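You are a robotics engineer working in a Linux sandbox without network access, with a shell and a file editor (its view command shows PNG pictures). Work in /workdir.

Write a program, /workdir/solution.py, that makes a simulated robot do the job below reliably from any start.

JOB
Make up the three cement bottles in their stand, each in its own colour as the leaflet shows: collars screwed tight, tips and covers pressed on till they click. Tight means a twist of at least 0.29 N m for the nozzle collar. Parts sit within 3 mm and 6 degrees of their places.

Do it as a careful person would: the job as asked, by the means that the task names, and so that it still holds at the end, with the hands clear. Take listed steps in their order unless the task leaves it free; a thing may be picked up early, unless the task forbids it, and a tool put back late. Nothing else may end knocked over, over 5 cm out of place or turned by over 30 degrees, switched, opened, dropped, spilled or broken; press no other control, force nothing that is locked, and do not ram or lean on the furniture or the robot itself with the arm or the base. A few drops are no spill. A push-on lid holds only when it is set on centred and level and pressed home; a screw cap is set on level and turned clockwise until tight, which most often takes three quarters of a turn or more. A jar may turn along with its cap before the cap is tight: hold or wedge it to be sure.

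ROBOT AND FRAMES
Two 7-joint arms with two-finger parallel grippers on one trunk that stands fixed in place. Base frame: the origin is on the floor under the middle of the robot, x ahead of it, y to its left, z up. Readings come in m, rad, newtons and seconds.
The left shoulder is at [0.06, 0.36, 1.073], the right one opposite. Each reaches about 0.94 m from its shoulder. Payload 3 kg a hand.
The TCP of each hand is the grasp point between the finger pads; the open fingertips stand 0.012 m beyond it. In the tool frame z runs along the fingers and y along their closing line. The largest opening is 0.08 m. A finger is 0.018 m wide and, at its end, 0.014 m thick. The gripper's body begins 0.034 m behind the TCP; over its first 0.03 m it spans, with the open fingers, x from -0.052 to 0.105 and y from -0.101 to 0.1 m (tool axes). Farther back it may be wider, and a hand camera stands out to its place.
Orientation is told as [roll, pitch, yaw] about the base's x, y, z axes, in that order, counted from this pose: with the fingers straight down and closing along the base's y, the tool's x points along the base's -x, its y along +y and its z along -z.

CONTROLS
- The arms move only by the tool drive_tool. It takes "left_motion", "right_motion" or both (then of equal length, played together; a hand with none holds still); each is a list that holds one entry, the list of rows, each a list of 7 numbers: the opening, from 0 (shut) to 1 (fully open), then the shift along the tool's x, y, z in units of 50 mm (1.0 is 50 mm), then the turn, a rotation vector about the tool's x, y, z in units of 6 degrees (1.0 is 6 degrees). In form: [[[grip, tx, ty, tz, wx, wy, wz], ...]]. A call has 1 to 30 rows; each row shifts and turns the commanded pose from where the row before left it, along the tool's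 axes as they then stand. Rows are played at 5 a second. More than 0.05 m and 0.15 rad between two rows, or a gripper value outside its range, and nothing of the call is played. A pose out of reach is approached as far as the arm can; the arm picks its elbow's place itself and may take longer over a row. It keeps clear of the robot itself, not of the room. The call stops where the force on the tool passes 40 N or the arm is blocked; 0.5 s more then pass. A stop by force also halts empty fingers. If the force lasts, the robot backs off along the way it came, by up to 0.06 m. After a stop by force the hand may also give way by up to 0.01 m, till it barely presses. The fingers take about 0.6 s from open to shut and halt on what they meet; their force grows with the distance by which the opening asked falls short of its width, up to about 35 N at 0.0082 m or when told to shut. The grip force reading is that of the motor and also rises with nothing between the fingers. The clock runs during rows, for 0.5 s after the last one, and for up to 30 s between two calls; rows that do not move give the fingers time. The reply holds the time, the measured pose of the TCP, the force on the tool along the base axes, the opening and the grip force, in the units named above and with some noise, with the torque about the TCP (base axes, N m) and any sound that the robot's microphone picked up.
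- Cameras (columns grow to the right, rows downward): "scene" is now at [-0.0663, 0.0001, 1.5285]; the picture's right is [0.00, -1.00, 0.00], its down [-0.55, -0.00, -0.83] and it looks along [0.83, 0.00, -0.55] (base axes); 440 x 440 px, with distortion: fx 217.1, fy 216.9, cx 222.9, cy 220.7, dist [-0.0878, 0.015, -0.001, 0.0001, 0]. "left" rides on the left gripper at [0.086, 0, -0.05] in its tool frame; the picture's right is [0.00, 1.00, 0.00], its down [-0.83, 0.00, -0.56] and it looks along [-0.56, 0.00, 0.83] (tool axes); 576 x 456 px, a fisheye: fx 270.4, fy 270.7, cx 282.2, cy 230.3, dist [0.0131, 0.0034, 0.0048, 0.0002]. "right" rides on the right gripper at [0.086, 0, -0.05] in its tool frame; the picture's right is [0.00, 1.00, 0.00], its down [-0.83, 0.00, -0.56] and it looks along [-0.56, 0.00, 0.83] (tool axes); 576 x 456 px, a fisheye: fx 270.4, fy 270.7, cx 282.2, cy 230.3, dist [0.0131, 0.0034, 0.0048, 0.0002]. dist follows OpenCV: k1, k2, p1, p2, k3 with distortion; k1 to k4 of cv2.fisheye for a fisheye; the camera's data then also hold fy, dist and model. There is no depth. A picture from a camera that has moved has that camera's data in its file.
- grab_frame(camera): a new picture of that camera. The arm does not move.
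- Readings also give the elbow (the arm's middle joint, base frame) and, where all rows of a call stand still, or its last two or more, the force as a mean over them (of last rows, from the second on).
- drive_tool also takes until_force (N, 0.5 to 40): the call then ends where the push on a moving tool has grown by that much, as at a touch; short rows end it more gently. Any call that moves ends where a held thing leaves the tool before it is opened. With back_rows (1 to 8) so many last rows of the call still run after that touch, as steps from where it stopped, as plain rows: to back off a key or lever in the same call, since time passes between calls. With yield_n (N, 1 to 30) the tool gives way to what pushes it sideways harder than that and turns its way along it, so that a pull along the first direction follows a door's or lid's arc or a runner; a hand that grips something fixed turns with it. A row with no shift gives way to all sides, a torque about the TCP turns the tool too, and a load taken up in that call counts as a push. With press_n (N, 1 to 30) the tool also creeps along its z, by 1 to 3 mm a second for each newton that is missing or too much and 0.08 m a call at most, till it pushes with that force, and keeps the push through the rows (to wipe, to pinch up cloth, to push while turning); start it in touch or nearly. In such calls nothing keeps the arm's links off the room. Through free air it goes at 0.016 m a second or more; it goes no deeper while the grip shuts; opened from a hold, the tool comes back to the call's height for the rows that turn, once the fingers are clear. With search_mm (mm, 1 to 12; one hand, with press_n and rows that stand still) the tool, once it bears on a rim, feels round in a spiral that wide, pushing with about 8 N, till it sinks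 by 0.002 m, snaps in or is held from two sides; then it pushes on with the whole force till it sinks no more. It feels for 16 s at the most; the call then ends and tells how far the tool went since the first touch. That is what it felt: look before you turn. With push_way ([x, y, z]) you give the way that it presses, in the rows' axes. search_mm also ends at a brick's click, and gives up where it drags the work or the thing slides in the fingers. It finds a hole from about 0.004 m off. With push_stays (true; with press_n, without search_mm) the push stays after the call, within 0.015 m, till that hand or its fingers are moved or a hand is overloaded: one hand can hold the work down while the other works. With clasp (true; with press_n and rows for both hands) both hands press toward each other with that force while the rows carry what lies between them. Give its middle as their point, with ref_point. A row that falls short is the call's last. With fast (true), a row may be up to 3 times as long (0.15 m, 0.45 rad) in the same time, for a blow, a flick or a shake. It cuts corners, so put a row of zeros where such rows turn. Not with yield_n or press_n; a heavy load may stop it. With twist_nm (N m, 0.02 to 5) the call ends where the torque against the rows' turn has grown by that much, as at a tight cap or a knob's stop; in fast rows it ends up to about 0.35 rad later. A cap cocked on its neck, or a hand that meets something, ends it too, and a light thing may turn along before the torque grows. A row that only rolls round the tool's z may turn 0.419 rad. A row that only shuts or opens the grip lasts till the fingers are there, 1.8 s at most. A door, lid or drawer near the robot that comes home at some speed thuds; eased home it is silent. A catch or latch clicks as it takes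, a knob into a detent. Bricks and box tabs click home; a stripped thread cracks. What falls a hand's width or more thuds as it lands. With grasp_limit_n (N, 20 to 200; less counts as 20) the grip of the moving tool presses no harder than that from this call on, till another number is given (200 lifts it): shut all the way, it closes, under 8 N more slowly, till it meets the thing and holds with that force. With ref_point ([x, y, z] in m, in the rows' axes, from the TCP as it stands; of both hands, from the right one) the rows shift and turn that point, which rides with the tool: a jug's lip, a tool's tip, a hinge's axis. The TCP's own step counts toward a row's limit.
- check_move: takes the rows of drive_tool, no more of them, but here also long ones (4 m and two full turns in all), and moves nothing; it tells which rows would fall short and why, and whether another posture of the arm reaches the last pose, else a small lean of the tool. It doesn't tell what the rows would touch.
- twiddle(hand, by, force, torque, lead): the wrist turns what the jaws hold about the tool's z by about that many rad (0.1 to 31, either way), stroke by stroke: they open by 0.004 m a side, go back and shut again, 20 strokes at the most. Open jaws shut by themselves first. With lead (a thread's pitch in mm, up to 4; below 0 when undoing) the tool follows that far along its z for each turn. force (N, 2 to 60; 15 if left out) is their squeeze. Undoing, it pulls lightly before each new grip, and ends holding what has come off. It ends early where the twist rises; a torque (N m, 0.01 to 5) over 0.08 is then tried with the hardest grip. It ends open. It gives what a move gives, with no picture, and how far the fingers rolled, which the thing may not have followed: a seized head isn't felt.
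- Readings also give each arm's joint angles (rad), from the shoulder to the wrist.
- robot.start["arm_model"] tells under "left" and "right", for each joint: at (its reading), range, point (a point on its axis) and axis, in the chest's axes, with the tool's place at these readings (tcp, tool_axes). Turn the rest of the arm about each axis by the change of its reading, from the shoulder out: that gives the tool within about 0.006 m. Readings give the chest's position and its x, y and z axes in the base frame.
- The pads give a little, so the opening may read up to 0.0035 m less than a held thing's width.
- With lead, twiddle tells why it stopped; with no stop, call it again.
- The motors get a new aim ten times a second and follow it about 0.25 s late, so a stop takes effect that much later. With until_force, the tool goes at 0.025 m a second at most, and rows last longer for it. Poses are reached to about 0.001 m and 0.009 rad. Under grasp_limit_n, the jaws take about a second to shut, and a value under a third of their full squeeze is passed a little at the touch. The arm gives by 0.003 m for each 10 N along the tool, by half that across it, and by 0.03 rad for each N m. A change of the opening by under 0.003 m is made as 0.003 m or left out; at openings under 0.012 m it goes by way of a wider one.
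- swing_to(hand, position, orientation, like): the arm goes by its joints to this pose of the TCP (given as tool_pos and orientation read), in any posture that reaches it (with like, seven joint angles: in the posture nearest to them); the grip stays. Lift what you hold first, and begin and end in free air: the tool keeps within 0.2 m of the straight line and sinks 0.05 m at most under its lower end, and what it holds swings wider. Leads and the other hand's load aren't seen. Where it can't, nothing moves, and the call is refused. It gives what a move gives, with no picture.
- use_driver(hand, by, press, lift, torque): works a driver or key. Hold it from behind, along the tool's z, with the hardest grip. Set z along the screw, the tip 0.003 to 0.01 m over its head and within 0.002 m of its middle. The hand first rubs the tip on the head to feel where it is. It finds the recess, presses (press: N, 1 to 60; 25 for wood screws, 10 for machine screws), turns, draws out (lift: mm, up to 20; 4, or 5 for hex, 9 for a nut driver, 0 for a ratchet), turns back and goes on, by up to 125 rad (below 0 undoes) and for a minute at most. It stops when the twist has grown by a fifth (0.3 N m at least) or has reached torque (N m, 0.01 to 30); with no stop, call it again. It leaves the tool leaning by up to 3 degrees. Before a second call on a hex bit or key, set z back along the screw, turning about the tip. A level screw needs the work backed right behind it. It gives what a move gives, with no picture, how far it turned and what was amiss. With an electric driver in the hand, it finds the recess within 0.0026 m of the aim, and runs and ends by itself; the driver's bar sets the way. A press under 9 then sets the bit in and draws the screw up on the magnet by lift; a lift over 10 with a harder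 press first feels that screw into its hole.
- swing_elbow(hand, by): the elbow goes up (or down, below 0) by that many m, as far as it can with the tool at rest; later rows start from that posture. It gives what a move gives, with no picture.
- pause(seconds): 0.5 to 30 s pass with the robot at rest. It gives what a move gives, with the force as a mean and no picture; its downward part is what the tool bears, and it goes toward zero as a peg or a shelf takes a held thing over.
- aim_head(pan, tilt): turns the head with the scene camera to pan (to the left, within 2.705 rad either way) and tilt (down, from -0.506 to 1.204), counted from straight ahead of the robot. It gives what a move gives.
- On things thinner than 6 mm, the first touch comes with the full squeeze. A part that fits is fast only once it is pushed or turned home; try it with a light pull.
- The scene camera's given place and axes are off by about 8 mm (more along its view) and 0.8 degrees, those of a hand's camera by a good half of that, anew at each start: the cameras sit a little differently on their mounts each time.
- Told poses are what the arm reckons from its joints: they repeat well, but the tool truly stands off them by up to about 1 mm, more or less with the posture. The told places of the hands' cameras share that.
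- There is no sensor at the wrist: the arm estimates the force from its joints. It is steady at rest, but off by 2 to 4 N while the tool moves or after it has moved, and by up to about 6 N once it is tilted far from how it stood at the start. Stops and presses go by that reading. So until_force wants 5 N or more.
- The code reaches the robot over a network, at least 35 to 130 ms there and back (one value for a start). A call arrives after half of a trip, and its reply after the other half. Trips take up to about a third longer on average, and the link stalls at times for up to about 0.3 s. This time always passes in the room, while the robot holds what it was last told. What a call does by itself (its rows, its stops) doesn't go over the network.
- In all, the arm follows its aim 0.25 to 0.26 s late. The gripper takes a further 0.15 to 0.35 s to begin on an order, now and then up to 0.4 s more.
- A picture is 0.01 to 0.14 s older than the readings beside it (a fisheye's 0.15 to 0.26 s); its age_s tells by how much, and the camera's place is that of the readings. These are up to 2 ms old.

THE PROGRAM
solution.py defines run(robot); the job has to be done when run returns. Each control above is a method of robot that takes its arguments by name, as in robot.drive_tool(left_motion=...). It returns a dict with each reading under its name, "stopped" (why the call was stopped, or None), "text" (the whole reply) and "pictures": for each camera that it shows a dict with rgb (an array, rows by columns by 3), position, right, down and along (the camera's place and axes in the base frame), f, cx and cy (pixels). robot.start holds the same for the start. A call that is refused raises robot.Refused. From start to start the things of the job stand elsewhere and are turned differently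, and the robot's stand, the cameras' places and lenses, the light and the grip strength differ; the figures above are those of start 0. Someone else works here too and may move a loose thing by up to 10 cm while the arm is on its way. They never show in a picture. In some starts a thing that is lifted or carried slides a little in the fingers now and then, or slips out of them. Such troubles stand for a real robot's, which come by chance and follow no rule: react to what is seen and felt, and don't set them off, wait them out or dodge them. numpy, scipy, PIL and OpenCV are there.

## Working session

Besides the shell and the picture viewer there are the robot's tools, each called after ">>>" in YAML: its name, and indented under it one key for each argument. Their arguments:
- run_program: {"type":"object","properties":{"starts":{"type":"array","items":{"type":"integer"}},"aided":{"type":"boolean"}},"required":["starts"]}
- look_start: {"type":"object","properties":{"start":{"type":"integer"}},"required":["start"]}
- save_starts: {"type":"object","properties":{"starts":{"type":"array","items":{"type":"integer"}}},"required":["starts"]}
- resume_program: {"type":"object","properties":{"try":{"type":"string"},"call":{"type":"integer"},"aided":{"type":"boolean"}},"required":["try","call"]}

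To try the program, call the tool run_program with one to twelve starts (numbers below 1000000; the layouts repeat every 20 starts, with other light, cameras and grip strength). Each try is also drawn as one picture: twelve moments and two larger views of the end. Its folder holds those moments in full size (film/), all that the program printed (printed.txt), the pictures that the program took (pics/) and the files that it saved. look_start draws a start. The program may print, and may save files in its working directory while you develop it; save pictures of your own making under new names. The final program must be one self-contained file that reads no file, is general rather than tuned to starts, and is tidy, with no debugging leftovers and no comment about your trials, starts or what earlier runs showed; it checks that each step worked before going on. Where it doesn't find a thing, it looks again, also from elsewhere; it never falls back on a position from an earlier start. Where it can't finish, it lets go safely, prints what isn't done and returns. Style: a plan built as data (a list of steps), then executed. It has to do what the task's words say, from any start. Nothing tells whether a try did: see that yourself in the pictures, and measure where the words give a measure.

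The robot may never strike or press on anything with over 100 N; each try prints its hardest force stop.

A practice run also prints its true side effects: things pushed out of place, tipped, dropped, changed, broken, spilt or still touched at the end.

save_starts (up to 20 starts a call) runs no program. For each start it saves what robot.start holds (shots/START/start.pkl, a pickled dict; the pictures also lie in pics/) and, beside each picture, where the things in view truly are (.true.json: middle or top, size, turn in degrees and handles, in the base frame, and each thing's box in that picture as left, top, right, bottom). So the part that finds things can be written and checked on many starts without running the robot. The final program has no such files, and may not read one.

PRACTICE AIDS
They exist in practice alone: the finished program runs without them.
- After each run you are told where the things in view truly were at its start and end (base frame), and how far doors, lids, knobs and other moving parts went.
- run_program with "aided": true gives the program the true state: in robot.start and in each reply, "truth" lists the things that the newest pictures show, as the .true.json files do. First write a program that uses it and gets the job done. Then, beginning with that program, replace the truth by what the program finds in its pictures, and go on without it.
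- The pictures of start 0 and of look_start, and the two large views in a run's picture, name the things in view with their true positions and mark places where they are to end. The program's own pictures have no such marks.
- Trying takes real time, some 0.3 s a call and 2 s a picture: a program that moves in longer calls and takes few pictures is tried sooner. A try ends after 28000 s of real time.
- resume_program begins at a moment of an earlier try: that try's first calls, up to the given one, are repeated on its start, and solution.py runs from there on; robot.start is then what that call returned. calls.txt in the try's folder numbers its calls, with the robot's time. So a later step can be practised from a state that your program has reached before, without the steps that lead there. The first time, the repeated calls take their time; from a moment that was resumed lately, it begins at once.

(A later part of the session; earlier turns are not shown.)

>>> run_program:
  starts: [0,1,2,3,4,5]
  aided: true

```text
start 0: the program ran to its end; ended at 984 s after 881 calls; force stops 0; side effects: none; picture: runs/028_start0/film.png
truly, at the start (base frame, m): blue-banded bottle middle [0.72, 0.385, 0.766], turned -90.0 degrees; green-banded bottle middle [0.81, 0.33, 0.766], turned -90.0 degrees; yellow-banded bottle middle [0.81, 0.435, 0.766], turned -90.0 degrees; nozzle collar middle [0.83, -0.305, 0.743], turned -90.0 degrees; dispensing tip middle [0.75, -0.235, 0.752], turned -90.0 degrees; tip cover middle [0.68, -0.285, 0.75], turned -90.0 degrees; nozzle collar middle [0.83, -0.185, 0.743], turned -90.0 degrees; dispensing tip middle [0.75, -0.285, 0.752], turned -90.0 degrees; tip cover middle [0.68, -0.235, 0.75], turned -90.0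 degrees; nozzle collar middle [0.83, -0.245, 0.743], turned -90.0 degrees; dispensing tip middle [0.75, -0.185, 0.752], turned -90.0 degrees; tip cover middle [0.68, -0.185, 0.75], turned -90.0 degrees; bottle stand middle [0.755, 0.055, 0.742], turned -90.0 degrees; cement bottle board middle [0.75, 0.055, 0.73], turned -90.0 degrees
truly, at the end (base frame, m): blue-banded bottle middle [0.757, 0.129, 0.772], turned -98.0 degrees; green-banded bottle middle [0.757, 0.054, 0.772], turned -98.0 degrees; yellow-banded bottle middle [0.757, -0.02, 0.772], turned -143.0 degrees; nozzle collar middle [0.757, 0.129, 0.815], turned -144.0 degrees; dispensing tip middle [0.75, -0.235, 0.752], turned -90.0 degrees; nozzle collar middle [0.757, 0.054, 0.815], turned -38.0 degrees; dispensing tip middle [0.75, -0.285, 0.752], turned -90.0 degrees; tip cover middle [0.68, -0.235, 0.75], turned -90.0 degrees; nozzle collar middle [0.757, -0.02, 0.815], turned -51.0 degrees; dispensing tip middle [0.75, -0.185, 0.752], turned -90.0 degrees; tip cover middle [0.68, -0.185, 0.75], turned -90.0 degrees; cement bottle board middle [0.751, 0.055, 0.73], turned -90.0 degrees; bottle stand middle [0.757, 0.055, 0.742], turned -90.0 degrees; leaflet middle [1.051, 0.056, 0.853], turned -87.0 degrees
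R [ 0.5  1.3 -0.7]
      twist 3 L 0.28 R -0.78 lag 0.8 FL [-1.7 -1.8  1.8] FR [ 0.6  2.6 -0.6]
      twist 3 L 0.38 R -0.76 lag 0.9 FL [-0.2 -1.6  1.5] FR [ 0.   1.4 -0.2]
      twist 3 L 0.28 R -0.72 lag 0.8 FL [-1.7 -1.6  0.7] FR [ 0.   1.1 -0.5]
      twist 3 L 0.24 R -0.66 lag 0.4 FL [-0.5 -2.   1.3] FR [-0.1  0.7 -0.4]
      twist -2 L -0.03 R -0.50 lag -0.0 FL [ 0.5 -0.4  1.3] FR [0.  0.6 0.1]
      twist 3 L 0.49 R -0.77 lag 0.6 FL [-1.2 -1.7  3. ] FR [ 0.9  2.3 -0.4]
      twist 3 L 0.42 R -0.73 lag 0.6 FL [-0.5 -2.2  2.3] FR [ 0.8  1.7 -0.2]
      twist 3 L 0.38 R -0.66 lag 0.7 FL [-0.3 -1.1  0.5] FR [ 0.7  1.5 -0.2]
      twist 3 L 0.22 R -0.57 lag 0.4 FL [-0.4 -0.5  2. ] FR [-0.4  0.7  0.4]
      twist 3 L 0.36 R -0.57 lag 0.6 FL [-0.6 -0.8  1.3] FR [-1.1  1.   0.4]
      twist 3 L 0.52 R -0.92 lag 1.1 FL [ 0.2 -0.7  1.1] FR [-1.5  1.2 -0.6]
      twist -2 L 0.30 R -0.73 lag 0.3 FL [ 0.5 -0.1  1.5] FR [-1.4  0.8 -0.1]
      twist 3 L 0.19 R -0.54 lag 0.4 FL [-1.2 -0.3  1.6] FR [-1.1  1.1 -0.7]
      twist 3 L 0.15 R -0.44 lag 0.6 FL [-1.6 -1.8  0.6] FR [-1.1  0.9 -0.5]
      twist 3 L 0.45 R -0.64 lag 0.7 FL [ 0.3 -2.3  1. ] FR [-0.5  1.9 -1.2]
      twist 3 L 0.52 R -0.87 lag 1.2 FL [-1.1 -0.7  1.4] FR [-0.7  2.2 -1. ]
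      twist 3 L 0.57 R -0.96 lag 1.2 FL [ 0.6 -1.6  1.9] FR [-1.1  2.2 -0.9]
      twist -2 L 0.39 R -0.64 lag 0.6 FL [ 0.7 -2.3  1.9] FR [-1.   2.1 -0.6]
   #835 green bottle ok [757.   54.9 734.3] moved 0.5 m 0.52 sh 0.76 err [-0.7  0.5  0.2] tilt 1.3/0 yaw -98.0
== #835 t=939 real 1599 cpu 50: tighten the yellow collar
   #841 yellow bottle ok [758.2 -19.1 733.5] moved 2.1 m 0.53 sh 0.71 err [ 0.2  0.7 -0.5] tilt 1.6/0 yaw -142.0
   #861 yellow collar ok [756.9 -19.6 800. ] moved 0.9 m 0.47 sh 0.82 err [-0.4 -0.9 -0.3] tilt 1.7/0 yaw -37.0
      twist 3 L 0.28 R -0.51 lag 0.2 FL [-1.6 -0.1  0.8] FR [ 0.2 -0.2  3.8]
      twist 3 L 0.21 R -0.56 lag 0.5 FL [-2.7 -2.8  1.1] FR [0.2 0.  3.8]
      twist 3 L 0.08 R -0.59 lag 0.7 FL [-1.7 -1.   3. ] FR [0.1 0.  3.8]
      twist 3 L 0.20 R -0.64 lag 0.6 FL [-0.6 -1.1  2.3] FR [0.  0.  3.8]
      twist 3 L 0.33 R -0.69 lag 0.6 FL [-1.1 -1.9  2. ] FR [-0.1  0.   3.9]
      twist 3 L 0.37 R -0.73 lag 0.6 FL [-0.7 -1.5  0.3] FR [-0.2  0.   4. ]
      twist -2 L -0.06 R -0.42 lag 0.2 FL [-0.9  0.5  0.9] FR [-0.2 -0.7  4. ]
   #881 yellow bottle ok [757.2 -19.7 733.9] moved 1.2 m 0.48 sh 0.71 err [-0.5  0.1 -0.1] tilt 1.1/0 yaw -143.0
== #881 t=984 real 1680 cpu 51: press the blue tip on

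start 1: the program ran to its end; ended at 617 s after 489 calls; force stops 0; side effects: none; picture: runs/028_start1/film.png
truly, at the start (base frame, m): blue-banded bottle middle [0.72, 0.385, 0.766], turned -90.0 degrees; green-banded bottle middle [0.81, 0.33, 0.766], turned -90.0 degrees; yellow-banded bottle middle [0.81, 0.435, 0.766], turned -90.0 degrees; nozzle collar middle [0.83, -0.305, 0.743], turned -90.0 degrees; dispensing tip middle [0.75, -0.235, 0.752], turned -90.0 degrees; tip cover middle [0.68, -0.285, 0.75], turned -90.0 degrees; nozzle collar middle [0.83, -0.185, 0.743], turned -90.0 degrees; dispensing tip middle [0.75, -0.285, 0.752], turned -90.0 degrees; tip cover middle [0.68, -0.235, 0.75], turned -90.0 degrees; nozzle collar middle [0.83, -0.245, 0.743], turned -90.0 degrees; dispensing tip middle [0.75, -0.185, 0.752], turned -90.0 degrees; tip cover middle [0.68, -0.185, 0.75], turned -90.0 degrees; bottle stand middle [0.755, 0.055, 0.742], turned -90.0 degrees; cement bottle board middle [0.75, 0.055, 0.73], turned -90.0 degrees
truly, at the end (base frame, m): blue-banded bottle middle [0.755, 0.13, 0.772], turned -103.0 degrees; green-banded bottle middle [0.787, 0.383, 0.749], turned 23.0 degrees; nozzle collar middle [0.755, 0.13, 0.815], turned -128.0 degrees; dispensing tip middle [0.75, -0.235, 0.752], turned -90.0 degrees; nozzle collar middle [0.83, -0.185, 0.743], turned -90.0 degrees; nozzle collar middle [0.83, -0.245, 0.743], turned -90.0 degrees; dispensing tip middle [0.75, -0.185, 0.752], turned -90.0 degrees; bottle stand middle [0.755, 0.055, 0.742], turned -90.0 degrees; cement bottle board middle [0.75, 0.055, 0.73], turned -90.0 degrees; leaflet middle [1.065, 0.104, 0.853], turned -88.0 degrees
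 [-0.3  0.1 -0.1] tilt 0.6/0 yaw -105.0
   #334 load False d [ 0.3  0.2 -0.1] rot [-0.7  0.4  0.3] m 0.61 sh 0.84 w 25.2 | prior err [-0.5 -0.  -0.2] tilt 0.3/1 yaw -130.0 | fit err [-0.7 -0.1 -0.2] tilt 0.6/1 yaw -130.0
   #343 load False d [0.  0.2 0.2] rot [-0.8  0.1  0.3] m 0.55 sh 0.82 w 25.2 | prior err [-0.3  0.3  0.1] tilt 0.3/1 yaw -130.0 | fit err [-0.2  0.3 -0. ] tilt 0.7/1 yaw -130.0
   #353 blue collar ok [754.7 130.9 807.3] moved 1.3 m 0.91 sh 0.93 err [ 0.7  0.9 -1. ] tilt 0.2/0 yaw -130.0
== #353 t=426 real 619 cpu 39: screw the blue collar down
   #363 blue collar ok [754.  129.6 807.5] moved 1.6 m 0.91 sh 0.95 err [ 0.1 -0.2 -0.7] tilt 0.9/0 yaw -130.0
   #377 blue collar ok [754.5 129.7 805.4] moved 2.2 m 0.65 sh 0.78 err [-0.5 -0.3 -0.9] tilt 0.3/0 yaw -53.0
   #391 blue collar ok [754.5 129.3 803.3] moved 2.1 m 0.66 sh 0.79 err [-0.5  0.3 -0.9] tilt 0.3/0 yaw 23.0
   #405 blue collar ok [754.6 129.5 801.7] moved 1.6 m 0.66 sh 0.77 err [-0.4 -0.6 -0.5] tilt 0.2/0 yaw 99.0
   #419 blue collar ok [754.8 130.2 800. ] moved 1.9 m 0.68 sh 0.79 err [-0.3  0.2 -0.2] tilt 0.2/0 yaw 175.0
   #433 blue collar ok [755.6 129.4 799.9] moved 1.1 m 0.67 sh 0.79 err [-0.4 -0.6 -0.3] tilt 0.1/0 yaw -108.0
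== #434 t=547 real 785 cpu 43: tighten the blue collar
   #444 blue bottle ok [755.6 130.3 734.1] moved 0.8 m 0.53 sh 0.77 err [-0.8  0.2  0.1] tilt 0.6/0 yaw -98.0
   #464 blue collar ok [755.5 129.7 800.5] moved 0.6 m 0.66 sh 0.81 err [-0.7 -0.4  0.2] tilt 0.7/0 yaw -108.0
      twist 3 L -0.06 R 0.07 lag 0.2 FL [-0.6 -0.3 -0.6] FR [ 0.6 -2.9  1.6]
      twist 3 L 0.03 R 0.04 lag 0.4 FL [ 0.6 -0.3 -0.2] FR [ 0.8 -3.   1.7]
      twist 3 L 0.08 R -0.01 lag 0.6 FL [0.2 0.6 0.3] FR [ 0.8 -3.2  1.7]
      twist 3 L 0.24 R -0.02 lag 0.6 FL [0.4 0.  0.6] FR [ 0.7 -3.6  1.7]
      twist 3 L 0.16 R -0.01 lag 0.4 FL [0.  0.7 0.5] FR [ 0.7 -3.4  1.8]
      twist 3 L 0.25 R -0.06 lag 0.7 FL [ 0.1  0.5 -0.1] FR [ 1.1 -3.3  1.7]
      twist -2 L 0.01 R 0.16 lag 0.1 FL [0.7 0.9 0.6] FR [ 0.8 -3.8  2. ]
      twist 3 L 0.41 R -0.40 lag 1.0 FL [0.9 0.2 0.3] FR [-0.4 -0.8  2.8]
      twist 3 L 0.47 R -0.45 lag 1.1 FL [-0.5  0.5 -0.7] FR [ 0.1 -1.4  2.5]
      twist 3 L 0.54 R -0.55 lag 1.3 FL [ 0.1  1.1 -0.1] FR [ 0.3 -1.6  2.6]
      twist -2 L 0.34 R -0.28 lag 0.8 FL [-0.1  2.1 -0.7] FR [ 0.2 -2.5  2.9]
   #489 blue bottle ok [754.3 130.7 734.4] moved 1.4 m 0.60 sh 0.81 err [-0.8  0.5  0.4] tilt 0.3/0 yaw -103.0
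== #489 t=617 real 885 cpu 44: press the blue tip on

start 2: the program ran to its end; ended at 661 s after 532 calls; force stops 0; side effects: none; picture: runs/028_start2/film.png
truly, at the start (base frame, m): blue-banded bottle middle [0.72, 0.385, 0.766], turned -90.0 degrees; green-banded bottle middle [0.81, 0.33, 0.766], turned -90.0 degrees; yellow-banded bottle middle [0.81, 0.435, 0.766], turned -90.0 degrees; nozzle collar middle [0.83, -0.305, 0.743], turned -90.0 degrees; dispensing tip middle [0.75, -0.235, 0.752], turned -90.0 degrees; tip cover middle [0.68, -0.285, 0.75], turned -90.0 degrees; nozzle collar middle [0.83, -0.185, 0.743], turned -90.0 degrees; dispensing tip middle [0.75, -0.285, 0.752], turned -90.0 degrees; tip cover middle [0.68, -0.235, 0.75], turned -90.0 degrees; nozzle collar middle [0.83, -0.245, 0.743], turned -90.0 degrees; dispensing tip middle [0.75, -0.185, 0.752], turned -90.0 degrees; tip cover middle [0.68, -0.185, 0.75], turned -90.0 degrees; bottle stand middle [0.755, 0.055, 0.742], turned -90.0 degrees; cement bottle board middle [0.75, 0.055, 0.73], turned -90.0 degrees
truly, at the end (base frame, m): blue-banded bottle middle [0.756, 0.13, 0.772], turned -87.0 degrees; green-banded bottle middle [0.756, 0.055, 0.772], turned -129.0 degrees; yellow-banded bottle middle [0.81, 0.435, 0.766], turned -90.0 degrees; nozzle collar middle [0.756, 0.13, 0.815], turned -140.0 degrees; dispensing tip middle [0.75, -0.235, 0.752], turned -90.0 degrees; nozzle collar middle [0.756, 0.055, 0.815], turned -39.0 degrees; dispensing tip middle [0.75, -0.285, 0.752], turned -90.0 degrees; nozzle collar middle [0.83, -0.245, 0.743], turned -90.0 degrees; dispensing tip middle [0.75, -0.185, 0.752], turned -90.0 degrees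; tip cover middle [0.68, -0.185, 0.75], turned -90.0 degrees; bottle stand middle [0.756, 0.055, 0.742], turned -90.0 degrees; cement bottle board middle [0.75, 0.055, 0.73], turned -90.0 degrees; leaflet middle [1.076, 0.064, 0.853], turned -98.0 degrees
-1.  -0.8] FR [-0.5  1.9 -0.1]
      twist 3 L 0.08 R -0.61 lag 0.0 FL [-0.5 -1.2 -0.2] FR [-0.3  2.1 -0.1]
      twist 3 L 0.07 R -0.71 lag 0.2 FL [ 0.6 -1.  -0.9] FR [-0.7  1.9  0. ]
      twist 3 L 0.22 R -0.84 lag 0.5 FL [-0.8 -0.8 -0.5] FR [-0.4  1.6 -0.1]
      twist -2 L 0.08 R -0.63 lag -0.1 FL [-0.5 -0.8 -1. ] FR [-0.4  1.9  0.4]
      twist 3 L 0.47 R -0.95 lag 0.8 FL [ 0.4 -2.1  1.1] FR [0.7 2.8 0.1]
      twist -2 L 0.15 R -0.77 lag 0.3 FL [ 0.3 -0.9  0.4] FR [0.3 2.7 0. ]
   #474 blue bottle ok [756.7 130.9 734.7] moved 0.4 m 0.57 sh 0.81 err [ 0.1 -0.3  0.7] tilt 0.9/0 yaw -87.0
== #474 t=598 real 943 cpu 39: tighten the green collar
   #480 green bottle ok [756.9  55.1 734.6] moved 0.8 m 0.46 sh 0.76 err [0.8 0.5 0.6] tilt 1.9/0 yaw -119.0
   #496 green collar ok [755.5  54.  801.4] moved 0.6 m 0.78 sh 0.89 err [ 0.1 -1.1  1.1] tilt 1.5/0 yaw -10.0
      twist 3 L 0.14 R -0.49 lag 0.2 FL [ 0.4 -0.3  0. ] FR [-0.3  2.3  0.6]
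      twist 3 L 0.18 R -0.55 lag 0.3 FL [-0.4 -0.6  0.2] FR [-0.3  2.3  0.6]
      twist 3 L 0.18 R -0.60 lag 0.6 FL [ 0.2 -0.3  0.3] FR [-0.1  2.2  0.7]
      twist 3 L 0.16 R -0.63 lag 0.6 FL [ 0.1 -1.  -0.1] FR [-0.1  2.2  0.7]
      twist 3 L 0.27 R -0.59 lag 0.5 FL [ 1.1 -1.3 -0.2] FR [-0.1  1.8  0.7]
      twist 3 L 0.30 R -0.66 lag 0.6 FL [-0.1 -1.  -0.9] FR [0.1 1.7 0.6]
      twist -2 L -0.06 R -0.45 lag 0.1 FL [0.3 0.  0. ] FR [-0.1  2.4  1. ]
      twist 3 L 0.26 R -0.56 lag 0.9 FL [ 0.8 -0.5 -0.4] FR [-1.1  2.2  0.3]
      twist 3 L 0.14 R -0.55 lag 0.8 FL [ 0.3 -0.8 -0.4] FR [-0.7  2.3  0. ]
      twist 3 L 0.35 R -0.52 lag 0.8 FL [-0.7 -1.2 -0.1] FR [-0.6  2.1  0.3]
      twist 3 L 0.17 R -0.59 lag 0.9 FL [ 1.  -1.  -0.4] FR [-0.8  2.3  0.3]
      twist 3 L 0.08 R -0.35 lag 0.8 FL [ 2.6 -0.5 -1.1] FR [-4.3  0.4  1.9]
      twist 3 L 0.44 R -0.80 lag 1.0 FL [3.8 0.9 0.1] FR [-5.7  1.5  1.8]
      twist -2 L 0.06 R -0.51 lag 0.3 FL [ 1.1 -0.6 -0.2] FR [-4.   0.4  2.3]
      twist 3 L 0.29 R -0.49 lag 0.2 FL [ 1.5 -0.8  0.4] FR [-3.6  2.5 -0.5]
      twist 3 L 0.40 R -0.66 lag 0.7 FL [ 2.2 -0.5  0.1] FR [-3.7  2.4 -0.4]
      twist 3 L 0.32 R -0.67 lag 0.9 FL [ 1.4 -0.4 -0.6] FR [-4.2  2.2 -0.2]
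      twist 3 L 0.69 R -0.98 lag 0.8 FL [ 5.2 -1.6 -0.2] FR [-4.4  3.1  0.1]
      twist -2 L 0.23 R -0.76 lag 0.2 FL [ 1.7 -1.2 -0.5] FR [-4.3  2.3  1.8]
   #532 green bottle ok [756.1  54.8 735.2] moved 1.1 m 0.59 sh 0.84 err [-0.6 -0.3  1.2] tilt 1.0/0 yaw -129.0
== #532 t=660 real 1075 cpu 40: press the blue tip on

start 3: the program ran to its end; ended at 935 s after 814 calls; force stops 0; side effects: none; picture: runs/028_start3/film.png
truly, at the start (base frame, m): blue-banded bottle middle [0.72, 0.385, 0.766], turned -90.0 degrees; green-banded bottle middle [0.81, 0.33, 0.766], turned -90.0 degrees; yellow-banded bottle middle [0.81, 0.435, 0.766], turned -90.0 degrees; nozzle collar middle [0.83, -0.305, 0.743], turned -90.0 degrees; dispensing tip middle [0.75, -0.235, 0.752], turned -90.0 degrees; tip cover middle [0.68, -0.285, 0.75], turned -90.0 degrees; nozzle collar middle [0.83, -0.185, 0.743], turned -90.0 degrees; dispensing tip middle [0.75, -0.285, 0.752], turned -90.0 degrees; tip cover middle [0.68, -0.235, 0.75], turned -90.0 degrees; nozzle collar middle [0.83, -0.245, 0.743], turned -90.0 degrees; dispensing tip middle [0.75, -0.185, 0.752], turned -90.0 degrees; tip cover middle [0.68, -0.185, 0.75], turned -90.0 degrees; bottle stand middle [0.755, 0.055, 0.742], turned -90.0 degrees; cement bottle board middle [0.75, 0.055, 0.73], turned -90.0 degrees
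truly, at the end (base frame, m): blue-banded bottle middle [0.757, 0.13, 0.772], turned -104.0 degrees; green-banded bottle middle [0.757, 0.055, 0.772], turned -120.0 degrees; yellow-banded bottle middle [0.756, -0.021, 0.772], turned 163.0 degrees; nozzle collar middle [0.757, 0.13, 0.815], turned -149.0 degrees; dispensing tip middle [0.75, -0.235, 0.752], turned -90.0 degrees; nozzle collar middle [0.757, 0.055, 0.815], turned -31.0 degrees; dispensing tip middle [0.75, -0.285, 0.752], turned -90.0 degrees; tip cover middle [0.68, -0.235, 0.75], turned -90.0 degrees; nozzle collar middle [0.756, -0.021, 0.815], turned -142.0 degrees; dispensing tip middle [0.75, -0.185, 0.752], turned -90.0 degrees; tip cover middle [0.68, -0.185, 0.75], turned -90.0 degrees; cement bottle board middle [0.75, 0.055, 0.73], turned -90.0 degrees; bottle stand middle [0.757, 0.054, 0.742], turned -90.0 degrees; leaflet middle [1.056, 0.061, 0.853], turned -91.0 degrees
sh 0.83 err [-0.1 -0.4  0.1] tilt 0.2/0 yaw -104.0
== #706 t=827 real 1294 cpu 47: tighten the green collar
   #712 green bottle ok [757.5  54.8 734.4] moved 2.3 m 0.54 sh 0.77 err [ 0.2 -0.4  0.4] tilt 0.5/0 yaw -115.0
   #735 green collar ok [757.   54.6 801.2] moved 0.8 m 0.70 sh 0.85 err [-0.2 -0.5  1. ] tilt 0.9/0 yaw -9.0
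      twist 3 L 0.19 R 0.04 lag 0.6 FL [-0.1 -1.6  0.8] FR [-0.3  2.1 -1.8]
      twist 3 L 0.25 R 0.02 lag 0.6 FL [ 0.4 -0.5  0.2] FR [-0.7  2.1 -1.9]
      twist 3 L 0.30 R -0.03 lag 0.9 FL [-0.5 -1.1 -0.1] FR [-0.6  2.2 -2. ]
      twist 3 L 0.19 R -0.02 lag 0.7 FL [0.1 0.5 0.2] FR [-0.7  2.2 -1.6]
      twist 3 L 0.27 R -0.08 lag 0.8 FL [ 0.3 -0.3  0.1] FR [-0.5  2.  -1.8]
      twist 3 L 0.33 R -0.13 lag 0.9 FL [ 1.2 -1.2  0. ] FR [-0.5  2.1 -1.8]
      twist -2 L 0.08 R 0.12 lag 0.5 FL [ 0.7 -0.3  0.1] FR [-0.9  1.5 -1.5]
      twist 3 L 0.30 R -0.12 lag 0.9 FL [ 0.5 -1.5  0.8] FR [-0.8  2.8 -2.1]
      twist 3 L 0.31 R -0.10 lag 0.8 FL [-0.9 -1.2  0.1] FR [-0.5  2.5 -2.1]
      twist 3 L 0.50 R -0.27 lag 0.9 FL [ 0.6 -2.5 -0.2] FR [-0.9  2.7 -2. ]
      twist 3 L 0.46 R -0.13 lag 0.8 FL [ 0.1 -1.   0.6] FR [-1.5  2.2 -1.6]
      twist -2 L 0.20 R 0.12 lag 0.3 FL [-1.  -0.3 -0.2] FR [-1.4  1.8 -2.1]
   #762 green bottle ok [757.6  54.7 734.4] moved 0.2 m 0.54 sh 0.83 err [ 0.3 -0.2  0.4] tilt 0.4/0 yaw -120.0
== #762 t=882 real 1391 cpu 49: tighten the yellow collar
   #768 yellow bottle ok [758.6 -20.6 733.6] moved 2.3 m 0.52 sh 0.82 err [ 0.8  0.1 -0.4] tilt 1.3/0 yaw 164.0
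   #785 yellow collar ok [757.1 -21.2 801.1] moved 0.8 m 0.54 sh 0.84 err [ 0.1 -0.3 -0.2] tilt 0.5/0 yaw -129.0
      twist 3 L 0.23 R 0.01 lag 0.2 FL [ 0.2 -1.6  0.7] FR [ 0.4  1.4 -3. ]
      twist 3 L 0.33 R -0.03 lag 0.3 FL [ 0.3 -3.   0.9] FR [-0.1  1.4 -2.8]
      twist 3 L 0.36 R -0.08 lag 0.5 FL [ 1.8 -1.3  0.3] FR [-0.5  1.4 -2.8]
      twist 3 L 0.34 R -0.05 lag 0.2 FL [ 1.4 -0.9 -0.4] FR [-0.7  1.2 -2.7]
      twist 3 L 0.41 R -0.11 lag 0.5 FL [-1.2 -0.8  0.7] FR [ 0.1  0.9 -2.6]
      twist 3 L 0.46 R -0.16 lag 0.6 FL [ 0.4 -0.6 -0.9] FR [-0.7  1.3 -3. ]
      twist -2 L 0.28 R 0.04 lag -0.0 FL [-0.6 -0.9  2. ] FR [-0.1  1.6 -2.9]
      twist 3 L 0.47 R -0.12 lag 0.7 FL [ 1.4 -0.9 -1. ] FR [ 0.1  1.4 -1.9]
      twist -2 L 0.25 R 0.08 lag 0.1 FL [ 1.8 -1.8 -0.6] FR [-0.3  1.1 -1.8]
   #814 yellow bottle ok [756.4 -20.7 734.1] moved 2.3 m 0.59 sh 0.85 err [0.  0.3 0.1] tilt 0.5/0 yaw 163.0
== #814 t=935 real 1506 cpu 50: press the blue tip on

start 4: the program ran to its end; ended at 612 s after 507 calls; force stops 0; side effects: none; picture: runs/028_start4/film.png
truly, at the start (base frame, m): blue-banded bottle middle [0.72, 0.385, 0.766], turned -90.0 degrees; green-banded bottle middle [0.81, 0.33, 0.766], turned -90.0 degrees; yellow-banded bottle middle [0.81, 0.435, 0.766], turned -90.0 degrees; nozzle collar middle [0.83, -0.305, 0.743], turned -90.0 degrees; dispensing tip middle [0.75, -0.235, 0.752], turned -90.0 degrees; tip cover middle [0.68, -0.285, 0.75], turned -90.0 degrees; nozzle collar middle [0.83, -0.185, 0.743], turned -90.0 degrees; dispensing tip middle [0.75, -0.285, 0.752], turned -90.0 degrees; tip cover middle [0.68, -0.235, 0.75], turned -90.0 degrees; nozzle collar middle [0.83, -0.245, 0.743], turned -90.0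 degrees; dispensing tip middle [0.75, -0.185, 0.752], turned -90.0 degrees; tip cover middle [0.68, -0.185, 0.75], turned -90.0 degrees; bottle stand middle [0.755, 0.055, 0.742], turned -90.0 degrees; cement bottle board middle [0.75, 0.055, 0.73], turned -90.0 degrees
truly, at the end (base frame, m): blue-banded bottle middle [0.757, 0.13, 0.772], turned -95.0 degrees; green-banded bottle middle [0.756, 0.055, 0.772], turned -115.0 degrees; yellow-banded bottle middle [0.81, 0.435, 0.766], turned -90.0 degrees; nozzle collar middle [0.757, 0.13, 0.815], turned -141.0 degrees; dispensing tip middle [0.75, -0.235, 0.752], turned -90.0 degrees; nozzle collar middle [0.756, 0.055, 0.815], turned -22.0 degrees; dispensing tip middle [0.75, -0.285, 0.752], turned -90.0 degrees; nozzle collar middle [0.83, -0.245, 0.743], turned -90.0 degrees; dispensing tip middle [0.75, -0.185, 0.752], turned -90.0 degrees; tip cover middle [0.68, -0.185, 0.75], turned -90.0 degrees; bottle stand middle [0.756, 0.055, 0.742], turned -90.0 degrees; cement bottle board middle [0.75, 0.055, 0.73], turned -90.0 degrees; leaflet middle [1.078, 0.05, 0.853], turned -102.0 degrees
] tilt 0.1/0 yaw 47.0
   #360 green collar ok [756.1  54.  803.9] moved 2.0 m 0.72 sh 0.89 err [ 0.1 -0.1 -0.4] tilt 0.2/0 yaw 124.0
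   #374 green collar ok [756.6  53.7 802. ] moved 1.9 m 0.84 sh 0.90 err [ 0.6 -0.3 -0.2] tilt 0.3/0 yaw -160.0
   #388 green collar ok [756.8  54.2 800.4] moved 1.7 m 0.82 sh 0.89 err [ 0.8 -0.8  0.2] tilt 0.1/0 yaw -84.0
   #402 green collar ok [756.8  54.8 800.4] moved 0.6 m 0.81 sh 0.89 err [ 0.8 -0.2  0.1] tilt 0.1/0 yaw -7.0
== #403 t=498 real 769 cpu 34: tighten the blue collar
   #413 blue bottle ok [757.2 130.6 734.8] moved 3.3 m 0.55 sh 0.72 err [-0.4  0.5  0.8] tilt 0.9/0 yaw -91.0
   #433 blue collar ok [756.7 129.5 800.7] moved 0.6 m 0.43 sh 0.80 err [ 0.5 -0.6 -0.5] tilt 1.1/0 yaw -128.0
      twist 3 L 0.36 R -0.26 lag 0.5 FL [0.4 1.9 1.9] FR [-1.2  0.1  1.9]
      twist 3 L 0.44 R -0.27 lag 0.4 FL [-0.5  1.1  1.5] FR [-0.9  0.1  1.9]
      twist 3 L 0.34 R -0.29 lag 0.5 FL [-0.3  1.2  1. ] FR [-0.9  0.   1.9]
      twist 3 L 0.42 R -0.32 lag 0.6 FL [ 0.3  1.8 -0.9] FR [-1.2  0.   1.9]
      twist 3 L 0.58 R -0.51 lag 0.8 FL [0.7 1.3 0. ] FR [-1.4  0.2  2. ]
      twist 3 L 0.52 R -0.45 lag 0.9 FL [2.3 1.  1.1] FR [-3.7 -0.1  1.9]
      twist -2 L 0.27 R -0.21 lag 0.2 FL [2.2 5.3 1.4] FR [-2.7 -1.5  1.2]
   #453 blue bottle ok [757.3 130.6 735.2] moved 0.4 m 0.54 sh 0.79 err [-0.6  0.3  1.2] tilt 1.4/0 yaw -95.0
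== #453 t=558 real 849 cpu 36: tighten the green collar
   #459 green bottle ok [757.   55.8 735.3] moved 3.6 m 0.50 sh 0.71 err [-0.7  0.5  1.3] tilt 1.2/0 yaw -116.0
   #478 green collar ok [756.7  55.  800.8] moved 0.5 m 0.68 sh 0.86 err [ 0.4 -0.9 -0.5] tilt 1.0/1 yaw -7.0
      twist 3 L 0.25 R -0.35 lag 0.4 FL [ 1.7  1.7 -0.9] FR [-0.6 -0.3  4.8]
      twist 3 L 0.17 R -0.40 lag 0.4 FL [3.9 0.4 0.5] FR [-0.7 -0.4  4.6]
      twist 3 L 0.29 R -0.44 lag 0.4 FL [2.9 1.9 1.4] FR [-0.7 -0.2  4.7]
      twist 3 L 0.45 R -0.46 lag 0.7 FL [1.5 1.7 0.6] FR [-0.6 -0.2  4.7]
      twist 3 L 0.47 R -0.52 lag 0.7 FL [1.2 1.6 1.8] FR [-0.9 -0.2  4.8]
      twist 3 L 0.50 R -0.51 lag 0.5 FL [ 0.8  0.5 -0.1] FR [-0.8 -0.2  4.7]
      twist -2 L 0.28 R -0.29 lag 0.1 FL [ 2.4 -0.2  0. ] FR [-0.6 -0.4  4.9]
      twist 3 L 0.48 R -0.58 lag 0.9 FL [ 0.5  0.4 -1.2] FR [-1.   0.2  5.1]
      twist -2 L 0.19 R -0.31 lag 0.1 FL [-0.8  0.2 -0.5] FR [0.  0.1 4.5]
   #507 green bottle ok [756.9  55.6 735. ] moved 0.4 m 0.52 sh 0.80 err [0.1 0.5 1. ] tilt 1.4/0 yaw -115.0
== #507 t=612 real 938 cpu 37: press the blue tip on

start 5: the program ran to its end; ended at 696 s after 578 calls; force stops 0; side effects: none; picture: runs/028_start5/film.png
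truly, at the start (base frame, m): blue-banded bottle middle [0.72, 0.385, 0.766], turned -90.0 degrees; green-banded bottle middle [0.81, 0.33, 0.766], turned -90.0 degrees; yellow-banded bottle middle [0.81, 0.435, 0.766], turned -90.0 degrees; nozzle collar middle [0.83, -0.305, 0.743], turned -90.0 degrees; dispensing tip middle [0.75, -0.235, 0.752], turned -90.0 degrees; tip cover middle [0.68, -0.285, 0.75], turned -90.0 degrees; nozzle collar middle [0.83, -0.185, 0.743], turned -90.0 degrees; dispensing tip middle [0.75, -0.285, 0.752], turned -90.0 degrees; tip cover middle [0.68, -0.235, 0.75], turned -90.0 degrees; nozzle collar middle [0.83, -0.245, 0.743], turned -90.0 degrees; dispensing tip middle [0.75, -0.185, 0.752], turned -90.0 degrees; tip cover middle [0.68, -0.185, 0.75], turned -90.0 degrees; bottle stand middle [0.755, 0.055, 0.742], turned -90.0 degrees; cement bottle board middle [0.75, 0.055, 0.73], turned -90.0 degrees
truly, at the end (base frame, m): blue-banded bottle middle [0.756, 0.13, 0.772], turned -104.0 degrees; green-banded bottle middle [0.757, 0.055, 0.772], turned -113.0 degrees; yellow-banded bottle middle [0.81, 0.435, 0.766], turned -90.0 degrees; nozzle collar middle [0.756, 0.13, 0.815], turned -150.0 degrees; dispensing tip middle [0.75, -0.235, 0.752], turned -90.0 degrees; nozzle collar middle [0.757, 0.055, 0.815], turned -23.0 degrees; dispensing tip middle [0.75, -0.285, 0.752], turned -90.0 degrees; nozzle collar middle [0.83, -0.245, 0.743], turned -90.0 degrees; dispensing tip middle [0.75, -0.185, 0.752], turned -90.0 degrees; tip cover middle [0.68, -0.185, 0.75], turned -90.0 degrees; bottle stand middle [0.756, 0.055, 0.742], turned -90.0 degrees; cement bottle board middle [0.75, 0.055, 0.73], turned -90.0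 degrees; leaflet middle [1.058, 0.142, 0.853], turned -92.0 degrees
-1.10 lag 0.7 FL [ 0.6  1.4 -0.5] FR [-4.1  3.   0.3]
      twist 3 L 0.33 R -1.03 lag 0.6 FL [0.3 2.2 0.6] FR [-3.6  2.7 -0.3]
      twist 3 L 0.32 R -1.00 lag 0.4 FL [-1.4  1.5 -0.5] FR [-3.8  2.5  0.3]
      twist -2 L 0.09 R -0.73 lag -0.1 FL [-0.8  1.5  1.6] FR [-4.2  2.1 -0.8]
      twist 3 L 0.49 R -1.03 lag 1.0 FL [ 0.1 -0.8 -0.5] FR [-2.3  3.6  0.2]
      twist 3 L 0.50 R -1.06 lag 0.7 FL [ 0.4  1.4 -0.3] FR [-2.4  3.4  0.3]
      twist 3 L 0.46 R -1.03 lag 0.8 FL [0.4 0.3 0.4] FR [-2.8  3.   0.4]
      twist -2 L 0.22 R -0.76 lag 0.3 FL [0.8 0.4 0. ] FR [-3.3  2.   0.3]
   #509 blue bottle ok [757.2 129.6 734.2] moved 1.3 m 0.53 sh 0.79 err [ 0.5 -0.2  0.2] tilt 1.1/0 yaw -104.0
== #509 t=627 real 1052 cpu 40: tighten the green collar
   #515 green bottle ok [757.1  54.2 734.6] moved 1.5 m 0.48 sh 0.70 err [-0.2 -0.4  0.6] tilt 0.8/0 yaw -113.0
   #535 green collar ok [756.7  54.5 800.6] moved 0.5 m 0.75 sh 0.87 err [-0.5 -0.5  0.3] tilt 0.6/0 yaw -8.0
      twist 3 L 0.20 R -0.64 lag 0.3 FL [-1.1  0.5  0.1] FR [0.1 2.  0.5]
      twist 3 L 0.16 R -0.68 lag 0.4 FL [-0.8  1.1 -0.7] FR [0.2 2.2 0.4]
      twist 3 L 0.26 R -0.70 lag 0.6 FL [-1.3  0.2 -0.4] FR [0.1 2.2 0.2]
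      twist 3 L 0.31 R -0.76 lag 0.6 FL [-1.2  1.6 -0.2] FR [0.  2.4 0.5]
      twist 3 L 0.34 R -0.79 lag 0.6 FL [-1.9  2.2 -1. ] FR [-0.1  2.2  0.4]
      twist 3 L 0.35 R -0.80 lag 0.7 FL [-1.3  1.1 -1. ] FR [-0.2  2.   0.3]
      twist -2 L 0.19 R -0.57 lag 0.1 FL [-1.   1.8 -0.6] FR [0.1 1.7 0.4]
      twist 3 L 0.43 R -0.76 lag 0.6 FL [0.2 0.6 0.1] FR [-0.8  2.8 -0.7]
      twist 3 L 0.52 R -0.89 lag 0.9 FL [ 0.3  1.5 -0.6] FR [-0.7  2.8 -0.6]
      twist 3 L 0.50 R -0.89 lag 0.7 FL [ 1.5  0.9 -0.6] FR [-1.   2.5 -0.5]
      twist 3 L 0.44 R -0.79 lag 0.7 FL [ 0.7  0.5 -1.6] FR [-0.6  2.5  0. ]
      twist 3 L 0.37 R -0.71 lag 0.4 FL [-0.8  1.4 -1.7] FR [-0.2  2.4 -0.3]
      twist 3 L 0.25 R -0.64 lag 0.4 FL [ 0.4  2.1 -0.9] FR [0.  2.2 0. ]
      twist -2 L 0.03 R -0.42 lag -0.1 FL [ 0.6  2.6 -0.7] FR [-0.5  1.9 -0.6]
      twist 3 L 0.42 R -1.09 lag 1.0 FL [-0.2  1.1 -1.3] FR [0.2 4.  0.4]
      twist 3 L 0.43 R -1.14 lag 1.0 FL [ 0.9  0.9 -0.7] FR [0.  2.9 0.5]
      twist 3 L 0.43 R -1.10 lag 0.9 FL [-0.5  0.8 -1.1] FR [0.5 3.  0.4]
      twist -2 L 0.20 R -0.82 lag 0.2 FL [-0.3  1.  -1.1] FR [1.1 2.5 0.2]
   #578 green bottle ok [757.8  54.6 734.5] moved 0.8 m 0.50 sh 0.79 err [-0.  -0.3  0.5] tilt 1.2/0 yaw -113.0
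== #578 t=696 real 1176 cpu 41: press the blue tip on
```

```bash
cd /workdir; for s in 0 1 2 3 4 5; do echo "=== $s"; grep -v '^ ' runs/028_start$s/printed.txt | cut -c1-170 | grep -v '^==' ; grep -c . runs/028_start$s/printed.txt; done; grep -h -A1 'search \|heard' runs/028_start*/printed.txt | grep -v 'search cpu\|found' | cut -c1-420 | head -20
```

```text
=== 0
stand the yellow bottle in its pocket: the yellow bottle is not between the fingers
set the blue collar on its bottle: the blue collar keeps shifting in the fingers
192
=== 1
stand the green bottle in its pocket: the left hand was stopped: stopped in row 4 (left hand): the held thing left the tool; the commanded pose is now the measured one
back off: the green bottle is not between the fingers
stand the green bottle in its pocket: the green bottle is not between the open fingers
stand the green bottle in its pocket: the green bottle is not between the open fingers
stand the green bottle in its pocket: the green bottle is not between the open fingers
stand the green bottle in its pocket: the green bottle is not between the open fingers
stand the green bottle in its pocket: the green bottle is not between the open fingers
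stand the yellow bottle in its pocket: no hand can get at the yellow bottle
stand the yellow bottle in its pocket: no hand can get at the yellow bottle
stand the yellow bottle in its pocket: no hand can get at the yellow bottle
stand the yellow bottle in its pocket: no hand can get at the yellow bottle
stand the yellow bottle in its pocket: no hand can get at the yellow bottle
stand the yellow bottle in its pocket: no hand can get at the yellow bottle
239
=== 2
stand the yellow bottle in its pocket: no hand can get at the yellow bottle
stand the yellow bottle in its pocket: no hand can get at the yellow bottle
stand the yellow bottle in its pocket: no hand can get at the yellow bottle
stand the yellow bottle in its pocket: no hand can get at the yellow bottle
stand the yellow bottle in its pocket: no hand can get at the yellow bottle
stand the yellow bottle in its pocket: no hand can get at the yellow bottle
132
=== 3
set the green collar on its bottle: the green collar keeps shifting in the fingers
171
=== 4
stand the yellow bottle in its pocket: no hand can get at the yellow bottle
stand the yellow bottle in its pocket: no hand can get at the yellow bottle
stand the yellow bottle in its pocket: no hand can get at the yellow bottle
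stand the yellow bottle in its pocket: no hand can get at the yellow bottle
stand the yellow bottle in its pocket: no hand can get at the yellow bottle
stand the yellow bottle in its pocket: no hand can get at the yellow bottle
115
=== 5
stand the blue bottle in its pocket: the blue bottle stopped 14 mm short of the floor of its pocket
stand the yellow bottle in its pocket: no hand can get at the yellow bottle
stand the yellow bottle in its pocket: no hand can get at the yellow bottle
stand the yellow bottle in its pocket: no hand can get at the yellow bottle
stand the yellow bottle in its pocket: no hand can get at the yellow bottle
stand the yellow bottle in its pocket: no hand can get at the yellow bottle
stand the yellow bottle in its pocket: no hand can get at the yellow bottle
145
--
--
   #159 drive_tool stopped in row 5 (left hand): the held thing left the tool; the commanded pose is now the  ['heard: thud']
stand the yellow bottle in its pocket: the yellow bottle is not between the fingers
--
--
--
--
--
   #123 pause  ['heard: thud, thud']
   #124 green bottle ok [802.3 347.7 748. ] moved 3.2 m 0.65 sh 0.78 err [ 0.4 -0.3 -0.5] tilt 89.2/90 yaw 23.0
--
--
--
--
--
--
--
--
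--
```

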